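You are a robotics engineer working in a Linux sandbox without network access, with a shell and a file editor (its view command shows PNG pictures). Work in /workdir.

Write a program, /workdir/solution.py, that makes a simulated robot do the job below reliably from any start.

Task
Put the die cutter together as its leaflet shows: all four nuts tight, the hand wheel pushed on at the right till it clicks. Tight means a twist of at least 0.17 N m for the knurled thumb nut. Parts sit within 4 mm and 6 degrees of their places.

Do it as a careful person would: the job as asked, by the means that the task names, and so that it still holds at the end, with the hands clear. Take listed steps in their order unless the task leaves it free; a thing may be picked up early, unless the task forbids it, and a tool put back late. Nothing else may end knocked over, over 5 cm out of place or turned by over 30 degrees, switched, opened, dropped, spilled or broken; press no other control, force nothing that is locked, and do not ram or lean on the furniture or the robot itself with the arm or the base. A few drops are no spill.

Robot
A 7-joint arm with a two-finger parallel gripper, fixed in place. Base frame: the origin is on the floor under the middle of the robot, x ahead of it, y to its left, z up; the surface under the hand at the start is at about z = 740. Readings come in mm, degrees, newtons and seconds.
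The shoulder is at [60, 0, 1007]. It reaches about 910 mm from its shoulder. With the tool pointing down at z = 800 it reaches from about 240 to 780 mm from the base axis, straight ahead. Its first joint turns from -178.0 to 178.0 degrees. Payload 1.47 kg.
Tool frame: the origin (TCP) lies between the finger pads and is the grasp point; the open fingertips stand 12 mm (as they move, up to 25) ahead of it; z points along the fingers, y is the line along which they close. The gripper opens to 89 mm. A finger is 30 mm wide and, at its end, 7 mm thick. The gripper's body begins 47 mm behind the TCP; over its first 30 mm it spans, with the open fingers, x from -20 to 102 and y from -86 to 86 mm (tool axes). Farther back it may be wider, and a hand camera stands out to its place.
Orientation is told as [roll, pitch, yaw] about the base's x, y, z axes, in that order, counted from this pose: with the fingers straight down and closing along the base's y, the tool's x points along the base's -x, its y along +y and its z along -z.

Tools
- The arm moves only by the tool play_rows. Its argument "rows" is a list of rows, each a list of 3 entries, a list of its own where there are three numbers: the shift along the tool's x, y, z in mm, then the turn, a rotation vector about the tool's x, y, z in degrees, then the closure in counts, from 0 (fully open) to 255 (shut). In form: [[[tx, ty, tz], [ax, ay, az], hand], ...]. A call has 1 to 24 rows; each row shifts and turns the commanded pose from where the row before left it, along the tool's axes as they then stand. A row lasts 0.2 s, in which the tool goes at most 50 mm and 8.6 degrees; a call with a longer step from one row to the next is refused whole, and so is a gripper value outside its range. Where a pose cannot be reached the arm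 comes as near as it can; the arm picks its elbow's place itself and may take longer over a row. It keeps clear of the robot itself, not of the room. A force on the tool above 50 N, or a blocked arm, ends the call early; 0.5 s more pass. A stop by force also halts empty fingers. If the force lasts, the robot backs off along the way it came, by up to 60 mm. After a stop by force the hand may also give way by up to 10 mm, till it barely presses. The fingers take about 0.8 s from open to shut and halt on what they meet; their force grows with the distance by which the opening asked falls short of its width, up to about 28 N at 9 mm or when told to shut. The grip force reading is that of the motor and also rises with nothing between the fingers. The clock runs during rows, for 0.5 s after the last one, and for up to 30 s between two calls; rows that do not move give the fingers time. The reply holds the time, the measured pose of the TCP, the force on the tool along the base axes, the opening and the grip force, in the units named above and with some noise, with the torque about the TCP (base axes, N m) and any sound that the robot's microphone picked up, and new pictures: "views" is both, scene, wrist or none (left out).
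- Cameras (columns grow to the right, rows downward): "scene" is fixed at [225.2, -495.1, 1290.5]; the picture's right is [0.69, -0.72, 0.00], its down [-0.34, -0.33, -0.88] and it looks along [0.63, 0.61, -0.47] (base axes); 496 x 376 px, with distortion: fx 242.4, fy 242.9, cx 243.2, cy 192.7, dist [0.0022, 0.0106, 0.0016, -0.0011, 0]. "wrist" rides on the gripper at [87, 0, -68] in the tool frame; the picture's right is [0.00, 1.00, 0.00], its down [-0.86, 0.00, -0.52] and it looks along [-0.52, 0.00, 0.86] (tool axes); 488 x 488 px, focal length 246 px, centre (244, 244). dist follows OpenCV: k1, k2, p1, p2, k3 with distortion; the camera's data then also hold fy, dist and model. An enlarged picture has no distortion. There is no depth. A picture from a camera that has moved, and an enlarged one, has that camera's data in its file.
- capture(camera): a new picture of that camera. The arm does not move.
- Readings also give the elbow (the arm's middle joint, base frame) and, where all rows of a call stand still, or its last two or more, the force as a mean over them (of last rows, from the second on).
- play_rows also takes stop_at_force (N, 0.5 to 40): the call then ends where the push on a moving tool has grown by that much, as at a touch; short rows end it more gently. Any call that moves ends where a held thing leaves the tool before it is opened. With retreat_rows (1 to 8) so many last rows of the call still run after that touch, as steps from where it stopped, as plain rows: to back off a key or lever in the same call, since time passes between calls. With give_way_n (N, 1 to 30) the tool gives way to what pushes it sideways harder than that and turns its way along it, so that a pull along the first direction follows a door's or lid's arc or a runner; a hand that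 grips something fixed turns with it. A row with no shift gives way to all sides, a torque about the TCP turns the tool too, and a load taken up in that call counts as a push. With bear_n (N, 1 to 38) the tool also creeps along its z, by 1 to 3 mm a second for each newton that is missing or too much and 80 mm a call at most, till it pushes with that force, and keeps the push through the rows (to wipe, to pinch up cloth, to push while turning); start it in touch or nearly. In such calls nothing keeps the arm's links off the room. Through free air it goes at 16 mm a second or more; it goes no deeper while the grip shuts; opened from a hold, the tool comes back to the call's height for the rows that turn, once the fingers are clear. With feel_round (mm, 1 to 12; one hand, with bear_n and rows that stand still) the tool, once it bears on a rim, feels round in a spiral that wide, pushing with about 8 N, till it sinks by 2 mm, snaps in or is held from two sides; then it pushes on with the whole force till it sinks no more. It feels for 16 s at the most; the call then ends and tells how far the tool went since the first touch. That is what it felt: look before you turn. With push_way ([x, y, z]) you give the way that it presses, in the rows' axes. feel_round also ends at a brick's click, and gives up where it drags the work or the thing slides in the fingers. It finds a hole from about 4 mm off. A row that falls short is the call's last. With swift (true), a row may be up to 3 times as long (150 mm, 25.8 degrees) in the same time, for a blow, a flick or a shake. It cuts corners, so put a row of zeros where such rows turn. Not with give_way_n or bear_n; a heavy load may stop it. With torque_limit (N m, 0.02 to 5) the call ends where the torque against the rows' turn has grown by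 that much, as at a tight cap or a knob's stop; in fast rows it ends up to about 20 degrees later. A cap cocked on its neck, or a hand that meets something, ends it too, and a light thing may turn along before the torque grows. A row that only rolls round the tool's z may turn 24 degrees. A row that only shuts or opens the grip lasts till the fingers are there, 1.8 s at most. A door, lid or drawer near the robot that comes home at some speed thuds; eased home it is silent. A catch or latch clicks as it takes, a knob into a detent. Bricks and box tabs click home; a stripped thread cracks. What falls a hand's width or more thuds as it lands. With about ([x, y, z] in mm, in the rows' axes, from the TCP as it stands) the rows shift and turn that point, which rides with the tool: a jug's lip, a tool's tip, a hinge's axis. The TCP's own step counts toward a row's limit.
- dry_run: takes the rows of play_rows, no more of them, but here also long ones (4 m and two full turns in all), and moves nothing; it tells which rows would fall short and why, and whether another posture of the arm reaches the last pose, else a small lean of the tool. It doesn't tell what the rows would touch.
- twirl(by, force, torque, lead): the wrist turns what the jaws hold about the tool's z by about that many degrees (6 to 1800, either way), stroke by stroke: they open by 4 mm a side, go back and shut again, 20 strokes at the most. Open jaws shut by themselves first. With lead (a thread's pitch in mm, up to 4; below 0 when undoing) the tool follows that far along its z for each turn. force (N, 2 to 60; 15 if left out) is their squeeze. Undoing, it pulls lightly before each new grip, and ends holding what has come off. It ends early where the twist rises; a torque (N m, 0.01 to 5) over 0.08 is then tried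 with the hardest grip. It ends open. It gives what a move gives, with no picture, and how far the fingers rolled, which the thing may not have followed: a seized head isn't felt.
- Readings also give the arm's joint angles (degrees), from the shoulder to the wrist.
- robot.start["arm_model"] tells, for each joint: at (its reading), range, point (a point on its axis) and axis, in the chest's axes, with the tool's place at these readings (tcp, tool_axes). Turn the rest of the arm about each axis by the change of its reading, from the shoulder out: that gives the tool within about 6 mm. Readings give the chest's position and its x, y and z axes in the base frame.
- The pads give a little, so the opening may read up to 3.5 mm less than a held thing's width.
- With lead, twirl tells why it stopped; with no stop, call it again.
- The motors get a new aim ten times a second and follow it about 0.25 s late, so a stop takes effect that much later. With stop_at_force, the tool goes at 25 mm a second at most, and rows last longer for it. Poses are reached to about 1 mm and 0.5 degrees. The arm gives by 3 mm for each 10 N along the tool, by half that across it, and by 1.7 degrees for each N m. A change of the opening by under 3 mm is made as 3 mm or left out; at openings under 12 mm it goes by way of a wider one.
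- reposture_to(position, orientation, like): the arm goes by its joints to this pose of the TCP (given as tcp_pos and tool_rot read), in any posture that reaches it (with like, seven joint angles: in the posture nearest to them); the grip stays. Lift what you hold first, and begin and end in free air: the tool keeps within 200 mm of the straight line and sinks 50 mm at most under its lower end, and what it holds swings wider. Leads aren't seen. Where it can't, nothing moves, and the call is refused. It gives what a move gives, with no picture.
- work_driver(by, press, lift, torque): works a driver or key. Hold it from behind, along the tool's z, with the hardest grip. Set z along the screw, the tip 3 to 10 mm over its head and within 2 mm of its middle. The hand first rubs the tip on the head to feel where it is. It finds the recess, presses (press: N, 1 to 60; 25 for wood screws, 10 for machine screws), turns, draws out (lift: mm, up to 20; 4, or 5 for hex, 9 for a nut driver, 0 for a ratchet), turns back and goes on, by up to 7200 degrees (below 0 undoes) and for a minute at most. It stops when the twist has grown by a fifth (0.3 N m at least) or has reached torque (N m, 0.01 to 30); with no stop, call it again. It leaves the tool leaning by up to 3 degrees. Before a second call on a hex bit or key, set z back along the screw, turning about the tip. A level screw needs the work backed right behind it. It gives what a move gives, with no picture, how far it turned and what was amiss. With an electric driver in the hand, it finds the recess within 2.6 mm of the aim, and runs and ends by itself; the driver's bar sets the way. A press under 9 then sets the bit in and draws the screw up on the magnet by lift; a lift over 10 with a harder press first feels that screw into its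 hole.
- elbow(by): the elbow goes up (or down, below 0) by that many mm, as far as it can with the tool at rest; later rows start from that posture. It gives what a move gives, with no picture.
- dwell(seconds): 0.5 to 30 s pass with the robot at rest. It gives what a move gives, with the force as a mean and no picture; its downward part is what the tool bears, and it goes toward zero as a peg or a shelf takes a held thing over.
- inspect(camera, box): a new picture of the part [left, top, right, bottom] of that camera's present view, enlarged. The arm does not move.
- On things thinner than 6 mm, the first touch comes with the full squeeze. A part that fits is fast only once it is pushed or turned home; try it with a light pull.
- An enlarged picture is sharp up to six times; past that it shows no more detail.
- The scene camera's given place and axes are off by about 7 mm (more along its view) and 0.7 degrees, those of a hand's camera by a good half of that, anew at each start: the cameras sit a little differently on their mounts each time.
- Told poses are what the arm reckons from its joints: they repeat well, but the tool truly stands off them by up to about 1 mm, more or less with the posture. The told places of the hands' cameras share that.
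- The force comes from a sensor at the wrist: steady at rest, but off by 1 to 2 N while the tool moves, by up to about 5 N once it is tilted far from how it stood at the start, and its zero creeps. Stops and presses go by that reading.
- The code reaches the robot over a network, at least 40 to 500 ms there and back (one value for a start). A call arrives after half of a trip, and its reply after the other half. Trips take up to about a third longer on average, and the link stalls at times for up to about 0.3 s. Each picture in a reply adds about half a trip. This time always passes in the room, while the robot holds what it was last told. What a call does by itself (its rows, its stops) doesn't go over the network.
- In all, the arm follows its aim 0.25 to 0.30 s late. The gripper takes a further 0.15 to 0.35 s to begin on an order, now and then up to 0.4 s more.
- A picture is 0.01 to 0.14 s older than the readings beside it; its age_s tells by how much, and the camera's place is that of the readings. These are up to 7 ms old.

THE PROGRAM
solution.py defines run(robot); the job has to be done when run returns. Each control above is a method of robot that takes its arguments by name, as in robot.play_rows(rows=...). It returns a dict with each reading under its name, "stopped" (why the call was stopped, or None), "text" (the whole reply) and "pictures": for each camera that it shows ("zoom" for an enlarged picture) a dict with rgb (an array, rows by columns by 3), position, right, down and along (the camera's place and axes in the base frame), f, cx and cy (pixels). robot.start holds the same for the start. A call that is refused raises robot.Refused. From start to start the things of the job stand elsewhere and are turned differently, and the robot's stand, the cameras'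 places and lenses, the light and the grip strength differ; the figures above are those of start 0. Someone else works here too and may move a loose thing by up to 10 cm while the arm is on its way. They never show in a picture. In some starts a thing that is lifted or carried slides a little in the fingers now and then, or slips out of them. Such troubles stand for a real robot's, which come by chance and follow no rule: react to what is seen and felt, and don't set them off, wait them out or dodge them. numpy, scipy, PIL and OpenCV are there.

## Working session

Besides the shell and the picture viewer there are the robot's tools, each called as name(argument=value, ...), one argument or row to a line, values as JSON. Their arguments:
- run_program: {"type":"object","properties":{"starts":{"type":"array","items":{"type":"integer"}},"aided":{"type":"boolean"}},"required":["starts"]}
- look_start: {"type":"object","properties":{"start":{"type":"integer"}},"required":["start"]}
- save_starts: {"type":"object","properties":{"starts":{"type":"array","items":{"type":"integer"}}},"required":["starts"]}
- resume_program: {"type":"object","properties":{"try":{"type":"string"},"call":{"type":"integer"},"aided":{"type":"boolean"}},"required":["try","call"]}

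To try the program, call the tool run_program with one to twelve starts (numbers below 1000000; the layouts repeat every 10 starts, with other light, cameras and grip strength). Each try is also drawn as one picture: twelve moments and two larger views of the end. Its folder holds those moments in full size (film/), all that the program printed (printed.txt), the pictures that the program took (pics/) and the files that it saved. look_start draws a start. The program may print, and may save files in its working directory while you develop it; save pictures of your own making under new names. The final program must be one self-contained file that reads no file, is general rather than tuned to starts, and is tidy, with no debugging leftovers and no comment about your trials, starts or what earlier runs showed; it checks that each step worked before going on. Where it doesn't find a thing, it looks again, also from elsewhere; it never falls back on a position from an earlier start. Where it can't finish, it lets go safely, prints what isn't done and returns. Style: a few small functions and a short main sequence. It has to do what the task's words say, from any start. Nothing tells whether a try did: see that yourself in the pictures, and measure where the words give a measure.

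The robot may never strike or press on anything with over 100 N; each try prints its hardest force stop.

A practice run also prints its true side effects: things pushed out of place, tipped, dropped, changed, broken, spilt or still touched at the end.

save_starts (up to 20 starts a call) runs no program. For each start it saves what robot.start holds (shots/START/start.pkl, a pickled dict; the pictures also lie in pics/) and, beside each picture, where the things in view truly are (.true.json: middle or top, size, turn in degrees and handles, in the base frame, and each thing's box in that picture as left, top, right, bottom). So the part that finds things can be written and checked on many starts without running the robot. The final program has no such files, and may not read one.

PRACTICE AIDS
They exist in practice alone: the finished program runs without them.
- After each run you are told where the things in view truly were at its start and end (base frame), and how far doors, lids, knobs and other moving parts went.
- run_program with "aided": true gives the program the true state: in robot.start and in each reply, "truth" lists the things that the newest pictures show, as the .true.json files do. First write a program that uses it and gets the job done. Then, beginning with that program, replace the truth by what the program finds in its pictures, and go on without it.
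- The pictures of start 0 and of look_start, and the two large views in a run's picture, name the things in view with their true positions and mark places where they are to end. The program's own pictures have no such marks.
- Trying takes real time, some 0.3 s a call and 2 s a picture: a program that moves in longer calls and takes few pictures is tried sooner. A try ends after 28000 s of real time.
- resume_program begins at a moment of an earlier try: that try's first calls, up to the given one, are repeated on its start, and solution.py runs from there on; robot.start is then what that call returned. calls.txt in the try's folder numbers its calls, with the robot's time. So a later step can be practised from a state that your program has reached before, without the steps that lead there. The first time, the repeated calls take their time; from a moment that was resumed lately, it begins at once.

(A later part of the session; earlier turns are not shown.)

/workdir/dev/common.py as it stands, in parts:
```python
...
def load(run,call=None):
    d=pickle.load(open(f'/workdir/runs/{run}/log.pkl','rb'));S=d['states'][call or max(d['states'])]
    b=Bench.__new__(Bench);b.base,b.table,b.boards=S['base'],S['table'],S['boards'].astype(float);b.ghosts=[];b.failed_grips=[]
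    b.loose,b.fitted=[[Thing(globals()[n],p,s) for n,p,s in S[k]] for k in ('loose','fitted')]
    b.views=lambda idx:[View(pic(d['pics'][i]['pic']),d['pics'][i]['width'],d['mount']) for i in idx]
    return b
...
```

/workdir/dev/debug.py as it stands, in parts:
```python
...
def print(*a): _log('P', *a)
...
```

```bash
cd /workdir && cat src/2_models.py src/3_kinds.py src/7_bench.py; ls runs | tail -20; cat dev/at.sh dev/lr.sh dev/rep.sh dev/inject.py
```

```text
# ------------------------------------------------------------------ the hand and the parts

def fingertip(width):
    """How far the fingertips stand ahead of the TCP at this opening."""
    return np.sqrt(55 ** 2 - (width / 2 - 9) ** 2) - 30


@cache
def fingers_shape(width):
    h, tip = width / 2, fingertip(width)
    sections = (15, 7, 0, 44), (10, 14, 5, 44), (10, 18, 25, 44), (18, 26, 44, 56)
    return Shape([box(x, (s * h, s * (h + thickness)), (tip - back, tip - front))
                  for s in SIGNS for x, thickness, front, back in sections])


@cache
def hand_shape(width):
    links = box(20, 61 + width * 0.285, (-90, fingertip(width) - 56))
    body = [links, box(26, 54, (-62, -47)), box(38, 54, (-250, -62))]
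    camera = [box((38, 110), 15, (-105, -74)), box((75, 110), 15, (-105, -60)), box((-60, -35), 30, (-115, -75))]
    return Shape(fingers_shape(width).boxes + body + camera)


def base_shape():
    slabs = [box(74.5, 64.6, (0, 10.8))] + [box((s * 38.5, s * 71.3), 29.4, (0, 66.2)) for s in SIGNS]
    rims = [edges[edges[:, 2] == slab[1, 2]] for slab, edges in zip(slabs, map(box_edges, slabs))]
    studs = [((x, y, 66), 2.85, 2, 110) for x, y in STUDS] + [((x, y, STUD_TOP - 1), 2.0, 2, 2) for x, y in STUDS]
    return Shape(slabs, studs, rims + [ring((x, y, STUD_TOP), 2.0) for x, y in STUDS])


def bar_shape(height, notch=0.0):
    """A cap or, with a notch for a shaft, a bearing block."""
    top = height / 2
    rim = box_edges(box(38, 7, top))
    holes = [ring((x, 0, z), 3.65) for x in (27, -27) for z in (top, -top)]
    if not notch:
        return Shape([box(38, 7, top)], edges=[rim, *holes])
    arcs = np.vstack([ring((0, y, top - notch + 5.2), 5.2, 1) for y in (7, -7)])
    lips = [line((x, 7, top), (x, -7, top)) for x in (7, -7)]
    boxes = [box(38, 7, (-top, top - notch))] + [box((s * 6, s * 38), 7, top) for s in SIGNS]
    return Shape(boxes, edges=[rim[(np.abs(rim[:, 0]) > 7) | (rim[:, 2] < top)], *holes, *lips,
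                               arcs[arcs[:, 2] < top - notch + 6]])


def roller_shape(right, left):
    ends = [ring((0, y, 0), r, 1) for y, r in ((31.7, 13.85), (-31.7, 13.85), (left, 4.55), (-right, 4.55))]
    return Shape(rods=[((0, 0, 0), 14, 1, 63.6), ((0, (left - right) / 2, 0), 4.7, 1, left + right)], edges=ends)


def plate_shape():
    return Shape([box(70, 29, 3)], edges=[box_edges(box(70, 29, 3))])


def bridge_shape():
    deck, handle = box(38, 52, (-13.5, -8.5)), box(25, 6, (-8.5, 13.5))
    holes = [ring((x, y, z), 3.65) for x, y in STUDS for z in (-13.5, -8.5)]
    return Shape([deck, handle], edges=[box_edges(deck), box_edges(handle), *holes])


def nut_shape():
    """Only the ends of the bore tell which way up a nut is, so they count four times."""
    rims = [ring((0, 0, z), r) for z, r in ((4.5, 10.8), (-4.5, 10.8), (-9.5, 6.7), *4 * [(4.5, 4.2), (-9.5, 3.1)])]
    return Shape(rods=[((0, 0, 0), 11.25, 2, 9), ((0, 0, -6.5), 6.7, 2, 6)], edges=rims)


def wheel_shape():
    rims = [ring((0, y, 0), r, 1) for y, r in ((7.6, 26.85), (7.7, 5.4), (-7.6, 26.85), (-7.7, 22.3))]
    return Shape(rods=[((0, 0, 0), 27, 1, 15.4)], edges=rims)


STUDS = [(27, 41), (-27, -41), (27, -41), (-27, 41)]
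STUD_TOP = 123.2
BASE = base_shape()

# Ranges of redness, blueness and lightness against the table top (see tints).
TEAL = (-2.0, -0.11), (-2.0, 0.05), (-3.0, 0.25)
RED = (0.35, 2.0), (0.1, 3.0), (-3.0, 0.1)
BRASS = (-0.13, 0.45), (-1.0, -0.12), (-2.0, 0.5)
BLACK = (-0.14, 0.14), (-0.15, 0.2), (-4.0, -1.0)
PALE = (-0.14, 0.14), (-0.15, 0.17), (-1.15, 0.5)
BLUE = (-0.3, -0.06), (-0.2, 0.05), (-0.8, 0.5)
WOOD = (0.13, 0.33), (-0.1, 0.1), (-1.5, 0.3)
PAINTS = [TEAL, RED, BRASS, BLACK, PALE, BLUE, WOOD]

UPRIGHT, ON_SIDE, UPSIDE_DOWN = turn("x", 0), turn("x", 90), turn("x", 180)
HALF_TURN = [turn("z", 0), turn("z", 180)]
FLIPS = HALF_TURN + [turn("x", 180), turn("y", 180)]


class Kind:
    """What is known of a part: its looks, how it can lie, and where fingers can take it.

    A pinch is (middle, axis of the closing line, width); the first is the one to fit the part with.
    Rests are the ways it lies on a table. Twins are the turns that leave it looking the same.
    """

    def __init__(self, name, shape, paint, rests, twins, pinches, axis=None, leans=(0,)):
        self.name, self.shape, self.paint, self.rests = name, shape, paint, rests
        self.pinches, self.axis, self.leans = pinches, axis, leans
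        spins = [0] if axis is None else range(0, 360, 15)
        self.twins = [twin @ turn("xyz"[axis or 0], spin) for twin in twins for spin in spins]

    def tilt(self, pose):
        """How far the part is from standing the right way up."""
        return min(angle((pose @ twin)[:3, 2], UP) for twin in self.twins)

    def period(self, rest):
        """The least turn about the vertical after which the part, lying so, looks the same."""
        return next(yaw for yaw in (15, 180, 360)
                    if any(np.allclose(turn("z", yaw) @ rest, rest @ twin) for twin in self.twins))

    def lying(self, rest, level):
        """The pose that a rest gives on a surface at that level."""
        return shift(z=level - self.lowest(rest)) @ rest

    def lowest(self, pose):
        return apply(pose, self.shape.skin())[:, 2].min()

    def tumbles(self):
        """All the ways the part may be tilted, about 20 degrees apart."""
        rests = [UPRIGHT]
        for angles in product((0, 90, *range(10, 360, 10)), (90, 180, *range(10, 180, 10))):
            rest = turn("zx", angles)
            if ((rest @ self.twins)[:, 2] @ np.array(rests)[:, 2].T).max() < np.cos(np.radians(17)):
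                rests.append(rest)
        return rests


def block(name, height, paint):
    top = height / 2
    return Kind(name, bar_shape(height, notch=10.5), paint, [UPRIGHT, ON_SIDE, UPSIDE_DOWN], HALF_TURN,
                [((0, 0, top - 5), "y", 14), ((0, 0, top - 10), "x", 76), ((0, 0, 0), "x", 76)]
                + [((x, 0, z), "y", 14) for x in (0, 26) for z in (top - 8, 8 - top)]
                + [((x, 0, 0), "z", height) for x in (0, 24)])


def roller(name, right, left, paint, twins):
    return Kind(name, roller_shape(right, left), paint, [UPRIGHT], twins,
                [((0, y, 0), "x", 28) for y in (0, 22, -22)], axis=1)


TALL = block("tall block", 46, TEAL)
SHORT = block("short block", 37, PALE)
DRIVE = roller("drive roller", 64.3, 48.6, BLACK, [UPRIGHT])
STEEL = roller("steel roller", 49, 49, PALE, HALF_TURN)
CAP = Kind("cap", bar_shape(12), RED, [UPRIGHT, ON_SIDE], FLIPS,
           [((0, 0, 1.5), "y", 14), ((0, 0, 0), "x", 76), ((26, 0, 0), "y", 14)]
           + [((x, 0, 0), "z", 12) for x in (0, 26)])
PLATE = Kind("cutting plate", plate_shape(), BLUE, [UPRIGHT], FLIPS,
             [((x, 0, 0), "y", 58) for x in (0, 35, 62, 68)] + [((x, 19, 0), "z", 6) for x in (0, 55)],
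             leans=(0, 4, -4, 6, -6))
BRIDGE = Kind("bridge", bridge_shape(), TEAL, [UPRIGHT], HALF_TURN,
              [((0, 0, 4), "y", 12), ((0, 0, 4), "x", 50), ((0, 0, -11), "x", 76), ((0, 35, -11), "x", 76),
               ((0, 42, -11), "z", 5), ((29, 25, -11), "z", 5)])
NUT = Kind("nut", nut_shape(), BRASS, [turn("y", tilt) for tilt in (0, 35, 90, 105, 180)], [UPRIGHT],
           [((x, 0, 0), "y", 22.5) for x in (0, 8)] + [((0, 0, -2.5), "z", 14)], axis=2)
WHEEL = Kind("hand wheel", wheel_shape(), RED, [UPRIGHT, ON_SIDE, turn("x", -90)], [UPRIGHT],
             [((0, y, 0), "x", 54) for y in (-7, 0)] + [((0, 0, 18), "y", 15.4)], axis=1, leans=(20, -20))

# The leaflet's steps: each part with its place on the base.
STEPS = ([(TALL, shift(0, y, 35)) for y in (41, -41)] + [(DRIVE, shift(z=52.5)), (PLATE, shift(z=69.3))]
         + [(SHORT, shift(0, y, 76.5)) for y in (41, -41)] + [(STEEL, shift(z=89.5))]
         + [(CAP, shift(0, y, 101)) for y in (41, -41)] + [(BRIDGE, shift(z=120.5))]
         + [(NUT, shift(x, y, 128.5)) for x, y in STUDS] + [(WHEEL, shift(0, -58.5, 52.5))])
THREAD = 7.0  # how far a nut runs down from where it is set on


# ------------------------------------------------------------------ what is on the table

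SURE, CERTAIN = 0.45, 0.65
LEVELS = TABLE, BOARD + 2
FLAT = 9, 9, 0.01, 0.01, 0.01, 9  # the spread of a guess for something that lies level at a known height
BASE_VIEWS = (90, 0, 230), (90, 25, 290), (180, -20, 230), (180, 0, 290), (270, 25, 260), (270, 0, 210)


class Thing:
    def __init__(self, kind, pose, score=1.0):
        self.kind, self.pose, self.score = kind, pose, score

    @property
    def place(self):
        return self.pose[:3, 3]

    def overlaps(self, other):
        points = apply(inv(other.pose) @ self.pose, body_points(self.kind))
        return np.mean(other.kind.shape.distance(points) < 0) > 0.05 or norm(self.place - other.place) < 12


def by_score(things):
    return sorted(things, key=lambda thing: -thing.score)


class Bench:
    """The cutter's base, the parts on it, the parts still loose, and the boards they lie on."""

    def __init__(self, arm):
        self.arm, self.base, self.table, self.boards = arm, None, None, None
        self.loose, self.fitted, self.ghosts, self.failed_grips = [], [], [], []

    def survey(self):
        """Finds the base and the parts."""
        for aside in 0, 6, -6:
            views = sweep(self.arm, aside)
            self.table = table_colour(views)
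            self.base = find_base(self.arm, views, self.table)
            if self.base is not None:
                return self.take_stock(views)
        raise Missing("the cutter's base was not found")

    def machine(self):
        return [(BASE, self.base)] + [(thing.kind.shape, thing.pose) for thing in self.fitted]

    def without(self, kind):
        """The same bench, but for the fitted parts of that kind."""
        other = copy(self)
        other.fitted = [thing for thing in self.fitted if thing.kind is not kind]
        return other

    def take_stock(self, views):
        """Finds the boards and every part that is still to be fitted."""
        low, high = np.array([270, self.base[1, 3] - 400]), np.array([880, self.base[1, 3] + 540])
        relief = Relief(views, low, high, self.table, self.machine())
        wood = ndimage.binary_opening(relief.painted(WOOD, BOARD) > 0.4, iterations=3)
        wood = ndimage.binary_closing(wood, np.ones((31, 31)))
        self.boards = np.insert(relief.cells[::2, ::2][wood[::2, ::2]], 2, BOARD, axis=1)
        needed = [kind for kind, _ in STEPS[len(self.fitted):]]
        found = [thing for kind in dict.fromkeys(needed)
                 for thing in self.find(kind, needed.count(kind), relief, views)]
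        self.loose = []
        for thing in by_score(found):
            if thing.kind in needed and thing.score > 0.33 and not any(map(thing.overlaps, self.loose)):
                self.loose.append(thing)
                needed.remove(thing.kind)

    def find(self, kind, count, relief, views):
        """Things that may be parts of that kind; it goes on till so many are beyond doubt."""
        things, certain = [], []
        for guess in relief.guesses(kind, kind.rests, LEVELS)[:30 + 15 * count]:
            if len(certain) < count and not any(map(Thing(kind, guess).overlaps, certain)):
                thing = self.refine(kind, guess, views)
                thing.score *= 0.7 ** sum(ghost.kind is kind and ghost.overlaps(thing) for ghost in self.ghosts)
                things.append(thing)
                if thing.score > CERTAIN and not any(map(thing.overlaps, certain)):
                    certain.append(thing)
        return things

    def refine(self, kind, guess, views, reaches=(5, 4, 3, 2, 2, 1.5, 1.5)):
        """The thing that the best views show near a guess, with a score for how sure that is."""
        inside = apply(guess, body_points(kind))
        worth = {view: view.shows(inside, self.machine()).mean() * view.focal / norm(view.eye - guess[:3, 3])
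                 for view in views}
        views = sorted(filter(worth.get, views), key=worth.get)[-4:] or views[:1]
        pose = fit(views, kind.shape, guess, [3, 3, 3, 5, 5, 5], reaches, self.machine())
        score = likeness(views, kind, pose, self.table, self.machine()) * plausibility(kind, pose)
        return Thing(kind, pose, score * (1 if self.bears(kind, pose, 3) and len(views) > 1 else 0.6))

    def bears(self, kind, pose, slack):
        """Whether a part in that pose would lie on the table or the cutter, neither in it nor in the air."""
        skin, lowest = apply(pose, kind.shape.skin()), kind.lowest(pose)
        gap = min(shape.distance(apply(inv(place), skin)).min() for shape, place in self.machine())
        return gap > -slack and lowest > TABLE - 4 and (gap < slack or lowest < BOARD + 12)

    def best(self, kind, guesses, views):
        """The best match near any of the guesses, leaving out parts known to be others."""
        alike = [thing for thing in self.loose + self.fitted if thing.kind.paint is kind.paint]
        things = [self.refine(kind, guess, views) for guess in guesses]
        things = [thing for thing in things if not any(map(thing.overlaps, alike))]
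        return by_score([Thing(kind, guesses[0], 0), *things])[0]

    def make_sure(self, thing, views):
        """The thing as close views show it, tried either way round; while doubt remains, from many more guesses."""
        kind, (spread, count, enough) = thing.kind, (60, 25, 0.82) if thing.kind is NUT else (5, 5, 0.7)
        thing = self.best(kind, [thing.pose @ flip for flip in FLIPS], views)
        for changes in np.random.default_rng(0).normal(0, [1.5] * 3 + [spread] * 3, (3, count, 6)):
            if 0.2 < thing.score < enough:
                tries = by_score(self.refine(kind, thing.pose @ flip @ nudge(change), views, (3, 2, 1.5, 1))
                                 for flip, change in product(FLIPS, changes))
                thing = self.best(kind, [other.pose @ flip for other in (thing, *tries[:4]) for flip in FLIPS], views)
        return thing

    def search(self, near, views, radius, tries):
        """The best match for a thing that lies on the table within so many mm of where it was."""
        relief = Relief(views, near.place[:2] - radius, near.place[:2] + radius, self.table, self.machine())
        return self.best(near.kind, [near.pose] + relief.guesses(near.kind, near.kind.rests, LEVELS)[:tries], views)

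    def search_fallen(self, near, views, radius, tries):
        """The best match for a thing that may lie any way round, and on the cutter too."""
        relief = Relief(views, near.place[:2] - radius, near.place[:2] + radius, self.table, ())
        guesses = relief.guesses(near.kind, near.kind.tumbles(), np.arange(TABLE, TABLE + STUD_TOP + 8, 8))
        guesses = islice((guess for guess in guesses if self.bears(near.kind, guess, 6)), tries)
        return self.best(near.kind, [near.pose, *guesses], views)

    def cloud(self, centre, radius=190):
        """Points on everything near a place that the hand has to keep off."""
        things = self.machine() + [(thing.kind.shape, thing.pose) for thing in self.loose]
        leaflet = grid(np.arange(0, 330, 8), np.arange(-260, 260, 8)).reshape(-1, 2) @ [[0.55, 0, 0.83], [0, 1, 0]]
        points = np.vstack([self.boards, apply(self.base @ shift(x=225), leaflet)]
                           + [apply(pose, shape.skin()) for shape, pose in things])
        return points[norm(points[:, :2] - centre[:2], axis=1) < radius]


def sweep(arm, aside):
    """Views of the whole table, from places that lie so many degrees further round."""
    views = []
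    for radius, bearings, side in ((350, range(-46, 65, 22), 90), (520, range(58, -43, -20), 270),
                                   (665, range(-34, 60, 13), 90)):
        for bearing in np.add(bearings, aside):
            views.append(arm.look_from(tool_pose(polar(bearing, radius, 950), bearing + side)))
    return views


def table_colour(views):
    points = grid(np.arange(300, 440, 6), np.arange(-200, 400, 6), [TABLE]).reshape(-1, 3)
    return np.median(np.vstack([view.colours(points[None])[0][view.shows(points)] for view in views]), 0)


def find_base(arm, views, table):
    """Finds the cutter's base as the largest teal patch, and sets the camera right by it."""
    relief = Relief(views, (350, -300), (750, 400), table, ())
    teal = ndimage.gaussian_filter(relief.painted(TEAL, TABLE + 24), 20)[40:-40, 40:-40]
    spot = relief.cells[40:-40, 40:-40][np.unravel_index(teal.argmax(), teal.shape)]
    middle, close = np.r_[spot, TABLE + 60], []
    for yaw, lean, distance in BASE_VIEWS:
        tool = tool_pose((0, 0, 0), yaw) @ turn("y", -lean)
        close.append(arm.look_from(shift(*middle - apply(tool @ CAMERA @ turn("x", 10), distance * UP)) @ tool,
                                   middle, 230))
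    guesses = [shift(*spot + (x, y), TABLE) @ turn("z", yaw) for x, y, yaw in product((-12, 0, 12), repeat=3)]
    guesses = [fit(close[::2], BASE, guess, FLAT, (12, 10, 8)) for guess in guesses]
    guess = min(guesses, key=lambda pose: misfit(close, pose))
    base, mount = calibrate(close + [view for view in views if norm(view.eye - middle) < 330], guess)
    if support(close, BASE, base) > SURE:
        arm.mount = mount
        for view in views:
            view.camera = view.told @ mount
        return base


def misfit(views, base):
    """How far the edges seen lie from the base's outline, on average."""
    found = [find_edges(view, BASE, base, 12, ())[2:] for view in views]
    return np.mean(np.concatenate([np.where(clear > 0.5, np.abs(offset), 12) for offset, clear in found]))
018_start105
019_start103
020_start101
021_start101
022_start30
022_start31
022_start32
022_start33
022_start34
022_start35
022_start36
022_start37
022_start38
022_start39
023_start106
023_start107
023_start108
023_start109
023_start110
023_start112
#!/bin/bash
# at.sh RUN FROM TO [width]: log lines between two calls
awk -v a=$2 -v b=$3 '/^  #/{c=substr($1,2)+0} c>=a && c<=b' /workdir/runs/$1/log.txt | grep -v -E "^  view|TEXT|^> (search|stock)|^      |^  File|^    |^Trace" | sed -e 's/play_ //' -e "s/{'stop_at_force': /sf{/" -e 's/  */ /g' -e 's/, /,/g' -e 's/\[ /[/g' -e 's/ cpu[0-9]*//' -e 's/STOP stopped in/STOP/' | cut -c1-${4:-190}
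#!/bin/bash
# lr.sh RUN: troubles, wide searches and plans
awk '/^  #/{c=$1} /^P /{print c, $0} /^> (search_fallen|look_round|plan_transfer|plan_fitting)/{s=$0; sub(/\(.*\) =>/,"=>",s); if ($2=="look_round") {lr=1; sub(/\(v[v0-9 ]*\)/,"",s); print "   ",s} else if ($2=="search_fallen") print "   ",s; else if (lr && s !~ /None cpu/ || lr && $2=="plan_transfer") {print "   ",s; lr=0}} /^> search .* 130 40/{s=$0; sub(/\(.*\) =>/,"=>",s); print "   ",s}' /workdir/runs/$1/log.txt | sed -e 's/  */ /g' -e 's/\[ /[/g' -e 's/Trying again: //' -e 's/\.[0-9]\([] ]\)/\1/g' -e 's/\. / /g' -e 's/\.\]/]/g' | cut -c1-${2:-170}
#!/bin/bash
# rep.sh RUNPREFIX: troubles and how far each start got
for d in /workdir/runs/$1_start*; do echo "== $(basename $d) $(grep '^= state' $d/log.txt | tail -1) $(grep -o 'grip [0-9.]*$' $d/log.txt | head -1)"; awk '/^  #/{c=$1} /^P /{print "  " c, $0} /^[A-Za-z<>_.]*(Trouble|Error)/{print "  END", $0}' $d/log.txt | cut -c1-${2:-140}; done
# practice only: drops of its own, to exercise the recovery
import zlib as _zl
_line_up, _DONE, _RNG = line_up, set(), []
def line_up(bench, place, away):
    arm, n = bench.arm, len(bench.fitted)
    if not _RNG: _RNG.append(np.random.default_rng(_zl.crc32(np.ascontiguousarray(arm.robot.start['pictures']['wrist']['rgb']).tobytes()) if arm.robot.start.get('pictures') else 1))
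    rng = _RNG[0]
    if n not in _DONE:
        _DONE.add(n)
        if rng.random() < INJECT:
            goal = away @ bench.base @ place @ inv(arm.load.pose)
            height = OVER_STUDS + max(arm.hang(arm.pose), arm.hang(goal))
            a, b = tool_numbers(arm.pose), tool_numbers(goal)
            mode = 'table' if rng.random() < (0.5 if arm.load.kind is NUT else 0.12) else 'machine'
            if mode == 'machine':
                back = max(0, rng.uniform(-25, 95))
                m = b + (a - b) * min(1, back / norm((a - b)[:2]))
                arm.travel(tool_pose((*m[:2], height if back else b[2]), m[3], m[4:]))
            else:
                back, spot = 0, free_spot(bench)
                arm.travel(tool_pose((spot[0] + 40, spot[1], height), 180, (rng.choice([-55, 55]), 0, 0)))
            arm.open_to(min(arm.width + 14, 89))
            name, arm.load = arm.load.kind.name, None
            raise Trouble(f'INJECTED {mode} {back:.0f} step {n} {name}')
    return _line_up(bench, place, away)
INJECT = 0.33
```

```bash
cd /workdir && bash dev/rep.sh 023 110; bash dev/at.sh 023_start109 372 420 230
```

```text
== 023_start106 = state 1684 13 grip 28.1
  #102 P Trying again: INJECTED table 0 step 0 tall block.
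  #260 P Trying again: the tall block slipped out of the fingers.
  #290 P Trying again: INJECTED machine 0 step 2 drive roller.
  #476 P Trying again: the cap slipped out of the fingers.
  #625 P Trying again: the bridge slipped out of the fingers.
  #699 P Trying again: INJECTED machine 29 step 9 bridge.
  #840 P Trying again: INJECTED machine 29 step 11 nut.
  #1003 P Trying again: INJECTED table 0 step 12 nut.
  #1045 P Trying again: the nut slipped out of the fingers.
  #1313 P Trying again: the fingers missed the nut.
  #1683 P Giving up: the nut was not found. Not fitted: nut, hand wheel.
== 023_start107 = state 1409 15 grip 28.2
  #188 P Trying again: INJECTED table 0 step 2 drive roller.
  #418 P Trying again: INJECTED machine 81 step 4 short block.
  #459 P Trying again: the short block slipped out of the fingers.
  #648 P Trying again: INJECTED machine 69 step 6 steel roller.
  #977 P Trying again: INJECTED table 0 step 11 nut.
  #1018 P Trying again: the nut slipped out of the fingers.
  #1305 P Trying again: INJECTED machine 60 step 14 hand wheel.
== 023_start108 = state 1311 15 grip 28.1
  #185 P Trying again: INJECTED machine 78 step 2 drive roller.
  #268 P Trying again: INJECTED machine 0 step 3 cutting plate.
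  #376 P Trying again: INJECTED machine 15 step 6 steel roller.
  #524 P Trying again: INJECTED machine 77 step 7 cap.
  #708 P Trying again: INJECTED machine 63 step 8 cap.
  #853 P Trying again: INJECTED machine 5 step 9 bridge.
== 023_start109 = state 923 5 grip 27.6
  #267 P Trying again: INJECTED table 0 step 4 short block.
  #378 P Trying again: INJECTED machine 12 step 5 short block.
  #486 P Trying again: the hand did not get down to the short block.
  #536 P Trying again: the hand did not get down to the short block.
  #574 P Trying again: the hand did not get down to the short block.
  #612 P Trying again: the hand did not get down to the short block.
  #662 P Trying again: the hand did not get down to the short block.
  #700 P Trying again: the hand did not get down to the short block.
  #738 P Trying again: the hand did not get down to the short block.
  #788 P Trying again: the hand did not get down to the short block.
  #826 P Trying again: the hand did not get down to the short block.
  #864 P Trying again: the hand did not get down to the short block.
  #914 P Trying again: the hand did not get down to the short block.
  #922 P Giving up: the short block could not be fitted. Not fitted: short block, steel roller, cap, cap, brid
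== 023_start110 = state 1152 15 grip 28.2
  #428 P Trying again: INJECTED machine 0 step 7 cap.
  #629 P Trying again: the nut slipped out of the fingers.
  #766 P Trying again: the nut slipped out of the fingers.
  #808 P Trying again: the nut slipped out of the fingers.
  #883 P Trying again: the fingers missed the nut.
  #1080 P Trying again: INJECTED machine 24 step 14 hand wheel.
== 023_start112 = state 1472 15 grip 27.6
  #244 P Trying again: INJECTED table 0 step 2 drive roller.
  #466 P Trying again: the short block slipped out of the fingers.
  #501 P Trying again: the short block is no longer where it was.
  #648 P Trying again: the short block is no longer where it was.
  #726 P Trying again: INJECTED machine 18 step 5 short block.
  #848 P Trying again: INJECTED machine 0 step 6 steel roller.
  #879 P Trying again: INJECTED machine 52 step 7 cap.
  #992 P Trying again: the cap slipped out of the fingers.
  #1167 P Trying again: INJECTED machine 0 step 9 bridge.
 #372 t630 13 sf{8} [619.0,176.5,797.2] [-3.2,7.6,-113.0] F [0.1,-0.1,-0.1] w 26.6 | J [12,33,3,102,9,44,-58]
 #373 t632 1 [619.0,176.5,797.3] [-3.2,7.6,-113.0] F [0.2,-0.4,0.3] w 14.1 | J [12,33,3,102,9,44,-58]
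 #374 t633 2 [619.0,176.5,797.3] [-3.2,7.6,-113.0] F [0.1,-0.3,0.2] w 14.1 | J [12,33,3,102,9,44,-58]
> take ( short block[618.3 181.2 764.4 3.3 -7.5 67.2]s0.86 (v75 v76) grip(w14 b9.0 [0. -0. 33.5 180. 0. -0. ]) [618.3 181.2 764.4 3.3 -7.5 67.2]) => None
 #375 t635 7 sf{20} [619.7,176.9,827.3] [-3.2,7.6,-113.0] F [0.2,-0.4,-1.1] w 14.1 | J [12,30,3,101,8,47,-58]
 #376 t637 6 [619.9,177.7,939.9] [-3.2,7.5,-113.0] F [0.2,-0.3,-1.2] w 14.1 | J [12,22,4,93,7,63,-55]
 #377 t639 9 [570.2,49.7,941.6] [-0.3,-0.2,-174.1] F [0.1,-0.1,-1.0] w 14.1 | J [13,10,-8,110,2,61,-2]
 #378 t640 1 [570.7,49.4,941.8] [-0.4,-0.1,-174.3] F [0.3,-0.4,-0.2] w 28.5 | J [13,10,-8,110,2,61,-2]
! line_up TROUBLE INJECTED machine 12 step 5 short block
! lower_on TROUBLE INJECTED machine 12 step 5 short block
P Trying again: INJECTED machine 12 step 5 short block.
 #379 t643 7 [594.1,73.6,935.4] [0.0,0.0,139.1] F [0.1,-0.1,0.1] w 28.5 | J [17,15,-10,104,3,62,47]
 #380 t644 1 [594.7,73.5,922.2] [-0.1,-0.1,139.7] F [0.0,-0.2,-0.1] w 28.5 | J [20,16,-14,105,4,60,45]
 #381 t645 1 [594.5,73.6,922.0] [-0.1,-0.1,139.7] F [-0.3,-0.1,-0.3] w 88.8 | J [20,16,-14,105,4,60,45]
 #382 t646 1 [594.5,73.7,922.0] [-0.1,-0.1,139.8] F [-0.1,-0.1,-0.2] w 88.8 | J [20,16,-14,105,4,60,45]
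 #384 t650 12 [530.7,68.9,921.0] [-0.1,0.1,-130.9] F [0.2,-0.2,0.0] w 88.8 | J [14,4,-6,120,1,56,-41]
 #385 t651 1 [531.0,68.9,921.3] [-0.1,0.0,-131.0] F [0.0,-0.3,0.2] w 88.8 | J [14,4,-6,120,1,56,-41]
> likeness sits short block 0.15 [-0.7 -0.3 -0.9 -0.6 1.9 -0. ]
> sits ( short block [0. -41. 76.5 0. 0. 0. ]) => False
= state 386 5
= state 386 5
 #387 t656 22 [611.9,30.9,921.8] [0.1,0.0,65.4] F [-0.1,0.0,0.1] w 88.8 | J [21,19,-20,101,7,61,113]
 #388 t657 1 [611.6,30.8,921.6] [0.1,0.0,65.6] F [0.0,0.1,0.1] w 88.8 | J [21,19,-20,101,7,61,113]
 #390 t660 8 [607.4,75.1,922.5] [0.2,0.1,125.4] F [0.0,-0.3,0.0] w 88.8 | J [17,18,-11,101,4,61,60]
 #391 t660 1 [607.1,75.3,922.2] [0.2,0.0,125.2] F [-0.1,-0.2,-0.1] w 88.8 | J [17,18,-11,101,4,61,60]
 #393 t663 9 [566.2,93.8,921.4] [0.1,0.2,-174.0] F [-0.1,-0.6,-0.3] w 88.8 | J [13,11,-3,111,1,58,4]
 #394 t664 1 [566.4,93.9,921.9] [0.1,0.2,-174.2] F [0.2,-0.2,0.1] w 88.8 | J [13,11,-3,111,1,58,4]
 #396 t667 8 [529.5,68.8,922.3] [0.0,0.2,-114.4] F [0.4,-0.1,-0.1] w 88.8 | J [9,4,0,120,0,56,-57]
 #397 t668 1 [529.5,68.9,921.9] [0.0,0.1,-114.6] F [0.2,-0.1,0.1] w 88.8 | J [9,4,0,120,0,56,-57]
 #399 t670 9 [533.6,23.6,921.8] [-0.2,-0.1,-54.6] F [0.1,0.2,0.1] w 88.8 | J [4,4,-1,120,0,56,-122]
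 #400 t671 1 [533.5,23.5,921.8] [-0.2,-0.2,-54.7] F [0.1,0.4,0.0] w 88.8 | J [4,4,-1,120,0,56,-122]
> best => short block[541.6 161.5 755.9 81.8 2.5 179.9]s0.24
> best => short block[569.6 126.6 865.3 91. -40.3 0.6]s0.32
 #402 t706 21 [593.5,165.7,922.5] [-0.1,0.0,149.0] F [-0.3,-0.4,-0.5] w 88.8 | J [26,19,-10,100,4,61,46]
 #403 t708 1 [593.1,166.1,922.5] [-0.1,0.0,149.2] F [-0.1,-0.4,-0.4] w 88.8 | J [26,19,-10,100,4,61,46]
 #405 t711 12 [531.3,150.2,922.0] [-0.1,0.1,-121.1] F [-0.6,-0.5,0.1] w 88.8 | J [18,7,0,116,0,57,-41]
 #406 t712 1 [531.3,150.1,922.1] [-0.1,0.1,-121.1] F [0.0,-0.2,-0.3] w 88.8 | J [18,7,0,116,0,57,-41]
> best => short block[569. 126.6 863.9 88.3 40.8 -179.2]s0.26
> best => short block[568.7 126.6 862.3 -88.7 -40.7 0.7]s0.27
> best => short block[568.8 126.6 862.7 -89.4 -41.5 0.7]s0.27
> best => short block[568.6 126.6 863.1 89.9 -40.9 0.7]s0.27
> make_sure ( short block[569.6 126.6 865.3 91. -40.3 0.6]s0.32 (v80 v81 v82 v83 v84 v85 v86)) => short block[568.6 126.6 863.1 89.9 -40.9 0.7]s0.27
> look_round ( short block[570. 48.8 941.9 -179.6 0.1 5.7]s0.00) => (short block[568.6 126.6 863.1 89.9 -40.9 0.7]s0.27 (v80 v81 v82 v83 v84 v85 v86))
 #408 t730 24 [339.5,-199.9,948.6] [-0.1,-0.3,63.4] F [-0.1,-0.1,-0.2] w 88.8 | J [-21,-24,-14,143,-6,61,86]
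 #409 t732 2 [324.2,-229.0,950.4] [0.3,0.0,48.9] F [0.0,-0.4,-0.2] w 88.8 | J [-26,-23,-14,141,-6,61,96]
 #410 t732 1 [324.2,-229.0,950.4] [0.2,0.1,49.1] F [0.2,-0.2,-0.3] w 88.8 | J [-25,-23,-14,141,-6,61,96]
 #412 t734 4 [391.4,-112.6,950.1] [-0.1,0.2,70.8] F [-0.2,-0.5,-0.1] w 88.8 | J [-14,-22,-4,142,-2,60,92]
 #413 t735 1 [391.2,-113.1,950.1] [-0.1,0.1,70.7] F [0.0,-0.5,0.0] w 88.8 | J [-14,-22,-4,142,-2,60,92]
 #415 t737 4 [408.8,19.0,950.2] [0.0,0.3,93.2] F [-0.2,-0.1,0.0] w 88.8 | J [-3,-22,6,142,2,61,88]
 #416 t738 1 [409.4,19.1,950.1] [0.0,0.2,93.1] F [-0.2,-0.4,-0.2] w 88.8 | J [-3,-22,6,142,2,60,88]
 #418 t740 4 [377.0,148.7,950.7] [-0.1,-0.1,114.9] F [0.1,0.4,-0.4] w 88.8 | J [10,-23,14,142,6,61,85]
 #419 t741 1 [376.9,148.2,950.8] [-0.1,-0.2,114.8] F [0.1,-0.1,-0.2] w 88.8 | J [10,-23,14,142,6,61,85]
```

```bash
cd /workdir && bash dev/at.sh 023_start109 462 540 260 | grep -v "^> best" | cut -c1-260 | tail -62; ls runs/023_start109
```

```text
 #481 t847 10 [758.0,140.3,929.8] [0.6,44.6,-180.0] F [0.3,-1.1,-0.4] w 88.8 | J [37,32,-27,105,6,3,14]
 #482 t848 3 [757.0,141.4,814.4] [0.5,44.7,179.9] F [0.6,-0.7,0.0] w 88.8 | J [32,45,-21,105,8,-10,15]
 #483 t850 1 [757.1,141.3,815.1] [0.5,44.8,179.9] F [0.4,-1.0,0.0] w 88.8 | J [32,45,-21,105,8,-10,15]
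> likeness take short block 0.69 
 #485 t854 13 sf{8} [756.8,142.3,791.2] [0.3,46.0,179.3] F [-0.1,-0.8,-0.3] w 88.8 STOP row 13: the arm was blocked (hand on something outside); the commanded pose is | J [33,49,-22,104,9,-14,16]
 #486 t855 3 [755.9,141.5,814.2] [0.5,45.2,179.9] F [0.3,-0.8,-0.6] w 88.8 | J [33,45,-22,105,8,-11,15]
! take TROUBLE the hand did not get down to the short block
P Trying again: the hand did not get down to the short block.
 #487 t856 3 [755.9,141.6,929.9] [0.5,45.1,179.9] F [0.3,-0.6,-0.4] w 88.8 | J [38,32,-28,106,7,2,13]
 #488 t859 9 [594.8,73.9,930.1] [-0.2,0.2,139.0] F [0.3,-0.3,0.0] w 88.8 | J [39,18,-35,104,12,61,41]
 #489 t860 1 [594.2,74.0,921.8] [0.2,-0.1,139.6] F [0.2,-0.8,-0.2] w 88.8 | J [39,19,-35,104,12,61,40]
 #490 t861 1 [593.9,74.0,921.4] [0.2,-0.1,139.6] F [0.1,-0.5,-0.6] w 88.8 | J [39,19,-35,105,12,61,40]
 #491 t862 1 [593.9,74.0,921.4] [0.2,-0.1,139.6] F [0.3,-0.5,-0.5] w 88.8 | J [39,19,-35,105,12,61,40]
 #493 t864 4 [456.6,55.4,999.0] [-0.2,0.3,139.6] F [-0.1,0.0,-0.6] w 88.8 | J [45,-18,-34,127,-11,68,57]
 #494 t865 repos 0 {'position': [456.26131598958995,54.56161150661125,1000.0],'orientation': [0,0,139.6001745331467],'like': [7.839815906049485,0.0,0.0,110.0,0.0,70.0,48.239641372902774]} [456.0,54.6,999.7] [-0.3,0.0,139.6] F [0.1,-0.7,-0.5] w 88.8 | J [5,-15,
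 #495 t868 12 [531.2,68.5,922.0] [-0.1,-0.3,-130.6] F [0.2,-0.4,-0.3] w 88.8 | J [9,4,-1,120,0,56,-41]
 #496 t869 1 [531.0,68.1,921.9] [-0.1,-0.3,-130.8] F [0.0,-0.6,-0.4] w 88.8 | J [9,4,-1,120,0,56,-41]
> likeness sits short block 0.15 [-0.6 -0.4 -0.8 -0.7 1.6 -0.1]
> sits ( short block [0. -41. 76.5 0. 0. 0. ]) => False
 #498 t874 18 [609.4,87.1,922.2] [-0.1,0.2,99.0] F [0.4,-0.6,-0.5] w 88.8 | J [18,19,-11,101,4,61,88]
 #499 t875 1 [609.2,87.5,922.3] [-0.2,0.2,99.0] F [0.0,-0.3,-0.5] w 88.8 | J [18,19,-11,101,4,61,88]
 #501 t878 12 [557.6,124.2,921.8] [-0.3,0.1,-170.8] F [-0.4,-0.6,-0.9] w 88.8 | J [13,10,1,112,0,58,5]
 #502 t879 1 [558.1,124.7,921.9] [-0.4,0.1,-171.0] F [0.2,-0.4,-0.3] w 88.8 | J [13,11,1,112,0,58,5]
 #504 t882 12 [520.6,73.3,922.7] [-0.1,-0.2,-80.8] F [0.2,-0.3,-0.3] w 88.8 | J [6,2,4,122,0,56,-90]
 #505 t884 1 [520.5,73.2,922.8] [-0.1,-0.2,-80.9] F [0.3,-0.2,-0.5] w 88.8 | J [6,2,4,122,0,56,-90]
> straighten_plate () => None
= state 506 5
= state 506 5
 #507 t895 24 [709.8,110.5,922.6] [0.2,-0.1,100.9] F [0.0,-0.5,-0.5] w 88.8 | J [19,42,-15,65,11,74,84]
 #508 t896 4 [741.3,117.0,922.1] [0.3,0.0,71.2] F [-0.1,-0.5,-0.4] w 88.8 | J [17,54,-19,44,15,83,113]
 #509 t897 1 [741.3,117.0,921.9] [0.3,-0.1,71.4] F [-0.1,-0.6,-0.4] w 88.8 | J [17,54,-19,45,15,83,113]
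 #511 t900 9 [733.1,157.8,921.8] [0.1,0.1,131.5] F [0.1,-0.4,-0.2] w 88.8 | J [17,53,-9,46,7,82,59]
 #512 t901 1 [733.1,157.9,921.9] [0.1,0.1,131.3] F [0.0,-0.5,-0.5] w 88.8 | J [17,53,-9,46,8,82,59]
 #514 t904 9 [726.2,179.2,922.1] [0.2,0.2,-168.6] F [0.3,-0.5,-0.3] w 88.8 | J [15,52,0,48,0,80,4]
 #515 t904 1 [726.2,179.6,921.7] [0.2,0.2,-168.8] F [0.3,-0.6,-0.4] w 88.8 | J [15,52,0,48,0,81,4]
 #517 t907 9 [713.3,155.5,922.3] [0.2,0.1,-108.4] F [0.0,-0.2,-0.5] w 88.8 | J [8,45,10,60,-7,76,-55]
 #518 t908 1 [713.3,155.5,922.1] [0.2,0.1,-108.5] F [-0.1,-0.2,-0.4] w 88.8 | J [8,45,10,60,-7,76,-55]
 #520 t911 8 [722.7,111.7,922.4] [0.1,0.2,-48.1] F [-0.3,-0.5,-0.3] w 88.8 | J [-1,47,20,58,-14,77,-116]
 #521 t912 1 [722.5,111.7,921.9] [0.0,0.2,-48.3] F [-0.2,-0.5,-0.6] w 88.8 | J [-1,47,20,58,-14,77,-116]
 #523 t922 23 [731.8,161.8,921.3] [0.0,-0.2,145.9] F [-0.2,-0.3,-0.5] w 88.8 | J [16,53,-7,45,6,82,46]
 #524 t923 1 [731.9,161.5,921.7] [0.0,-0.2,145.9] F [-0.1,-0.3,-0.1] w 88.8 | J [16,53,-7,45,6,82,46]
 #526 t927 13 [731.5,164.4,922.1] [0.2,-0.2,-123.8] F [-0.1,-0.2,-0.3] w 88.8 | J [11,53,7,45,-6,82,-40]
 #527 t928 1 [731.5,164.4,921.9] [0.1,-0.2,-123.9] F [0.1,-0.2,-0.3] w 88.8 | J [11,53,7,45,-6,82,-40]
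> make_sure ( short block[774.2 139.9 747.9 91.4 0. -90.8]s0.80 (v115 v116 v117 v118 v119 v120 v121)) => short block[774.1 140. 747.8 -91.2 0.1 89.3]s0.81
> look_round ( short block[755.5 140.7 814.1 179.5 -45.2 -0.1]s0.00) => (short block[774.1 140. 747.8 -91.2 0.1 89.3]s0.81 (v115 v116 v117 v118 v119 v120 v121))
> locate ( short block) => (short block[774.1 140. 747.8 -91.2 0.1 89.3]s0.81 (v115 v116 v117 v118 v119 v120 v121))
> plan_fitting ( short block[774.1 140. 747.8 -91.2 0.1 89.3]s0.81 [564.6 38.6 816.5 0. -0. 0.1]) => None
> plan_transfer ( short block[774.1 140. 747.8 -91.2 0.1 89.3]s0.81) => (grip(w76 b8.2 [0. 17.5 17.5 180. 45. 90. ]) [774.1 140. 747.8 91.2 -0.1 -90.7] [360. 180. 758.9 0. 0. 31. ])
 #529 t931 1 [731.5,164.4,921.9] [0.1,-0.2,-123.9] F [-0.1,-0.1,-0.5] w 88.8 | J [11,53,7,45,-6,82,-40]
 #530 t932 1 [728.7,164.1,928.2] [0.1,-0.2,-123.9] F [-0.1,-0.3,-0.2] w 88.8 | J [11,52,7,46,-6,82,-40]
 #531 t935 10 [758.1,140.4,930.0] [-0.2,46.3,179.2] F [0.0,-0.8,-0.4] w 88.8 | J [33,31,-25,106,-11,0,28]
 #532 t936 3 [756.7,140.4,814.8] [0.6,46.2,179.7] F [-0.1,-0.6,-0.4] w 88.8 | J [34,46,-26,105,-8,-12,31]
 #533 t937 1 [756.7,140.4,814.7] [0.6,46.1,179.7] F [-0.1,-0.6,-0.3] w 88.8 | J [34,46,-26,105,-8,-12,31]
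> likeness take short block 0.89 
 #535 t941 13 sf{8} [754.7,144.4,795.4] [-0.4,46.6,179.0] F [0.1,-0.9,-0.5] w 88.8 STOP row 13: the arm was blocked (hand on something outside); the commanded pose is | J [34,49,-26,105,-6,-15,32]
 #536 t942 3 [756.1,140.9,814.8] [-0.2,45.5,179.2] F [0.2,-0.5,-0.5] w 88.8 | J [33,45,-25,105,-8,-12,30]
! take TROUBLE the hand did not get down to the short block
P Trying again: the hand did not get down to the short block.
 #537 t944 3 [755.6,140.1,930.2] [-0.2,45.6,179.2] F [0.0,-0.8,-0.3] w 88.8 | J [33,30,-24,106,-10,1,27]
 #538 t947 9 [594.5,73.6,928.6] [0.0,0.1,139.5] F [0.0,-0.5,-0.6] w 88.8 | J [26,16,-20,104,6,61,44]
 #539 t948 1 [593.9,73.5,921.8] [0.0,0.1,139.1] F [0.0,-0.3,-0.2] w 88.8 | J [26,16,-20,105,6,60,44]
 #540 t948 1 [593.9,73.5,922.0] [0.0,0.1,139.1] F [-0.1,-0.1,-0.2] w 88.8 | J [26,16,-20,105,6,60,44]
calls.txt
film
film.png
log.pkl
log.txt
pics
printed.txt
solution.py
```

```bash
cd /workdir && ls runs/023_start109/film; cat src/1_geometry.py | sed -n 1,181p; python -c "
import pickle
s=pickle.load(open('shots/0/start.pkl','rb'))
for j in s['arm_model']['joints'] if 'joints' in s['arm_model'] else s['arm_model']: print(j)
"
```

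```text
00_0s.png
01_48s.png
02_85s.png
03_172s.png
04_242s.png
05_378s.png
06_537s.png
07_784s.png
08_927s.png
09_1151s.png
10_1344s.png
11_1632s.png
"""Puts the die cutter together as its leaflet shows.

Parts are found by matching wire models to the wrist camera's pictures. Poses are
4x4 matrices in the robot's base frame; lengths are in mm and angles in degrees.
"""
import re
from contextlib import suppress
from copy import copy
from functools import cache
from itertools import islice, product

import cv2
import numpy as np
from numpy.linalg import inv, norm
from scipy import ndimage
from scipy.spatial import KDTree
from scipy.spatial.transform import Rotation

TABLE = 740.0
BOARD = 748.0
UP = np.array([0.0, 0.0, 1.0])
SIGNS = (1, -1)


class Trouble(Exception):
    """A step did not work."""


class Missing(Exception):
    """A thing is nowhere to be seen."""


# ------------------------------------------------------------------ geometry

def frame(position=(0, 0, 0), axes=np.eye(3)):
    pose = np.eye(4)
    pose[:3, :3], pose[:3, 3] = axes, position
    return pose


def shift(x=0, y=0, z=0):
    return frame((x, y, z))


def turn(axes, degrees):
    return frame(axes=Rotation.from_euler(axes, degrees, degrees=True).as_matrix())


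def nudge(change):
    """The pose for a shift and a rotation vector."""
    return frame(change[:3], Rotation.from_rotvec(change[3:], degrees=True).as_matrix())


def difference(a, b):
    """The shift and the rotation vector that lead from pose a to pose b, in a's axes."""
    step = inv(a) @ b
    return np.r_[step[:3, 3], Rotation.from_matrix(step[:3, :3]).as_rotvec(degrees=True)]


def is_near(a, b, slack):
    """Whether two poses differ by less than so many mm, and by less than 1.8 times as many degrees."""
    return norm(difference(a, b)[:3]) < slack and norm(difference(a, b)[3:]) < 1.8 * slack


def apply(pose, points):
    return points @ pose[:3, :3].T + pose[:3, 3]


def unit(vectors):
    return vectors / np.maximum(norm(vectors, axis=-1, keepdims=True), 1e-9)


def angle(a, b):
    return np.degrees(np.arccos(np.clip(unit(a) @ unit(b), -1, 1)))


def swing(a, b):
    """The shortest rotation that takes direction a to direction b, as a vector."""
    return unit(np.cross(a, b)) * angle(a, b)


def spaced(low, high, step):
    return np.linspace(low, high, int(np.ceil((high - low) / step)) + 1)


def grid(*ticks):
    return np.stack(np.meshgrid(*ticks, indexing="ij"), -1).astype(float)


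def line(a, b):
    """Rows of (point, direction) along a straight edge."""
    a, b = np.array(a, float), np.array(b, float)
    count = max(1, int(norm(b - a) / 2.5))
    share = (np.arange(count)[:, None] + 0.5) / count
    return np.hstack([a + (b - a) * share, np.tile(unit(b - a), (count, 1))])


def ring(centre, radius, axis=2):
    """Rows of (point, direction) along a round edge."""
    t = np.linspace(0, 2 * np.pi, 12 + int(2 * radius), endpoint=False)[:, None]
    u, v = np.eye(3)[(axis + 1) % 3], np.eye(3)[(axis + 2) % 3]
    return np.hstack([centre + radius * (np.cos(t) * u + np.sin(t) * v), np.cos(t) * v - np.sin(t) * u])


def box(x, y, z):
    """Lowest and highest corner, from a range or a half width along each axis."""
    return np.array([sorted(r) if np.ndim(r) else (-r, r) for r in (x, y, z)], float).T


def box_edges(corners):
    points = np.array(list(product(*corners.T)))
    return np.vstack([line(points[i], points[i + k]) for i in range(8) for k in (1, 2, 4) if not i & k])


class Shape:
    """A body made of boxes and of rods (centre, radius, axis, length), with its sharp edges."""

    def __init__(self, boxes=(), rods=(), edges=()):
        self.boxes = boxes
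        self.rods = [(np.array(centre, float), *rest) for centre, *rest in rods]
        self.edges = np.vstack([np.zeros((0, 6)), *edges])
        self.bounds = self.skin(999).min(0) - 1, self.skin(999).max(0) + 1

    @cache
    def skin(self, step=4.0):
        """Points all over the surface."""
        points = []
        for low, high in self.boxes:
            cells = grid(*[spaced(a, b, step) for a, b in zip(low, high)]).reshape(-1, 3)
            points.append(cells[((cells == low) | (cells == high)).any(1)])
        for centre, radius, axis, length in self.rods:
            along = np.eye(3)[axis]
            points += [ring(centre + s * along, radius, axis)[:, :3] for s in spaced(-length / 2, length / 2, step)]
            points += [ring(centre + s * along * length / 2, r, axis)[:, :3]
                       for s in SIGNS for r in np.arange(radius - step, 0, -step)]
        return np.vstack(points)

    def distance(self, points):
        """How far each point lies outside the body (below 0: inside)."""
        columns = np.ascontiguousarray(points.T)
        excess = [np.abs(columns - (low + high)[:, None] / 2) - (high - low)[:, None] / 2 for low, high in self.boxes]
        for centre, radius, axis, length in self.rods:
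            local = columns - centre[:, None]
            excess.append(np.array([np.hypot(*np.delete(local, axis, 0)) - radius, np.abs(local[axis]) - length / 2]))
        return np.min([norm(np.maximum(e, 0), axis=0) + np.minimum(e.max(0), 0) for e in excess], 0)

    def hides(self, points, eye, grow):
        """Which points the body, grown by that much, hides from the eye."""
        start = np.ascontiguousarray(points.T)
        ray = eye[:, None] - start + 1e-9

        def crosses(low, high, enter=0, leave=1):
            a, b = (low[:, None] - grow - start) / ray, (high[:, None] + grow - start) / ray
            return np.maximum(np.minimum(a, b).max(0), enter) < np.minimum(np.maximum(a, b).min(0), leave)

        hidden = np.zeros(len(points), bool)
        if not crosses(*self.bounds).any():
            return hidden
        for low, high in self.boxes:
            hidden |= crosses(low, high)
        for centre, radius, axis, length in self.rods:
            half, across = np.where(np.arange(3) == axis, length / 2, radius), np.arange(3) != axis
            offset, way = (start - centre[:, None])[across], ray[across]
            square, dot = (way * way).sum(0), (offset * way).sum(0)
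            root = np.sqrt(np.maximum(dot * dot - square * ((offset * offset).sum(0) - (radius + grow) ** 2), 0))
            hidden |= crosses(centre - half, centre + half, np.maximum((-dot - root) / square, 0),
                              np.minimum((-dot + root) / square, 1))
        return hidden

    def outline(self, eye):
        """The edges and contours that show from the eye, as rows of (point, direction)."""
        rows = [self.edges]
        for centre, radius, axis, length in self.rods:
            along = np.eye(3)[axis]
            out = (eye - centre) * (1 - along)
            cos = radius / max(norm(out), radius)
            for s in SIGNS:
                side = centre + radius * (cos * unit(out) + s * np.sqrt(1 - cos * cos) * np.cross(along, unit(out)))
                rows.append(line(side - along * length / 2, side + along * length / 2))
        rows = np.vstack(rows)
        return rows[~self.hides(rows[:, :3], eye, -0.2)]
at
range
point
axis
slides
tcp
tool_axes
```

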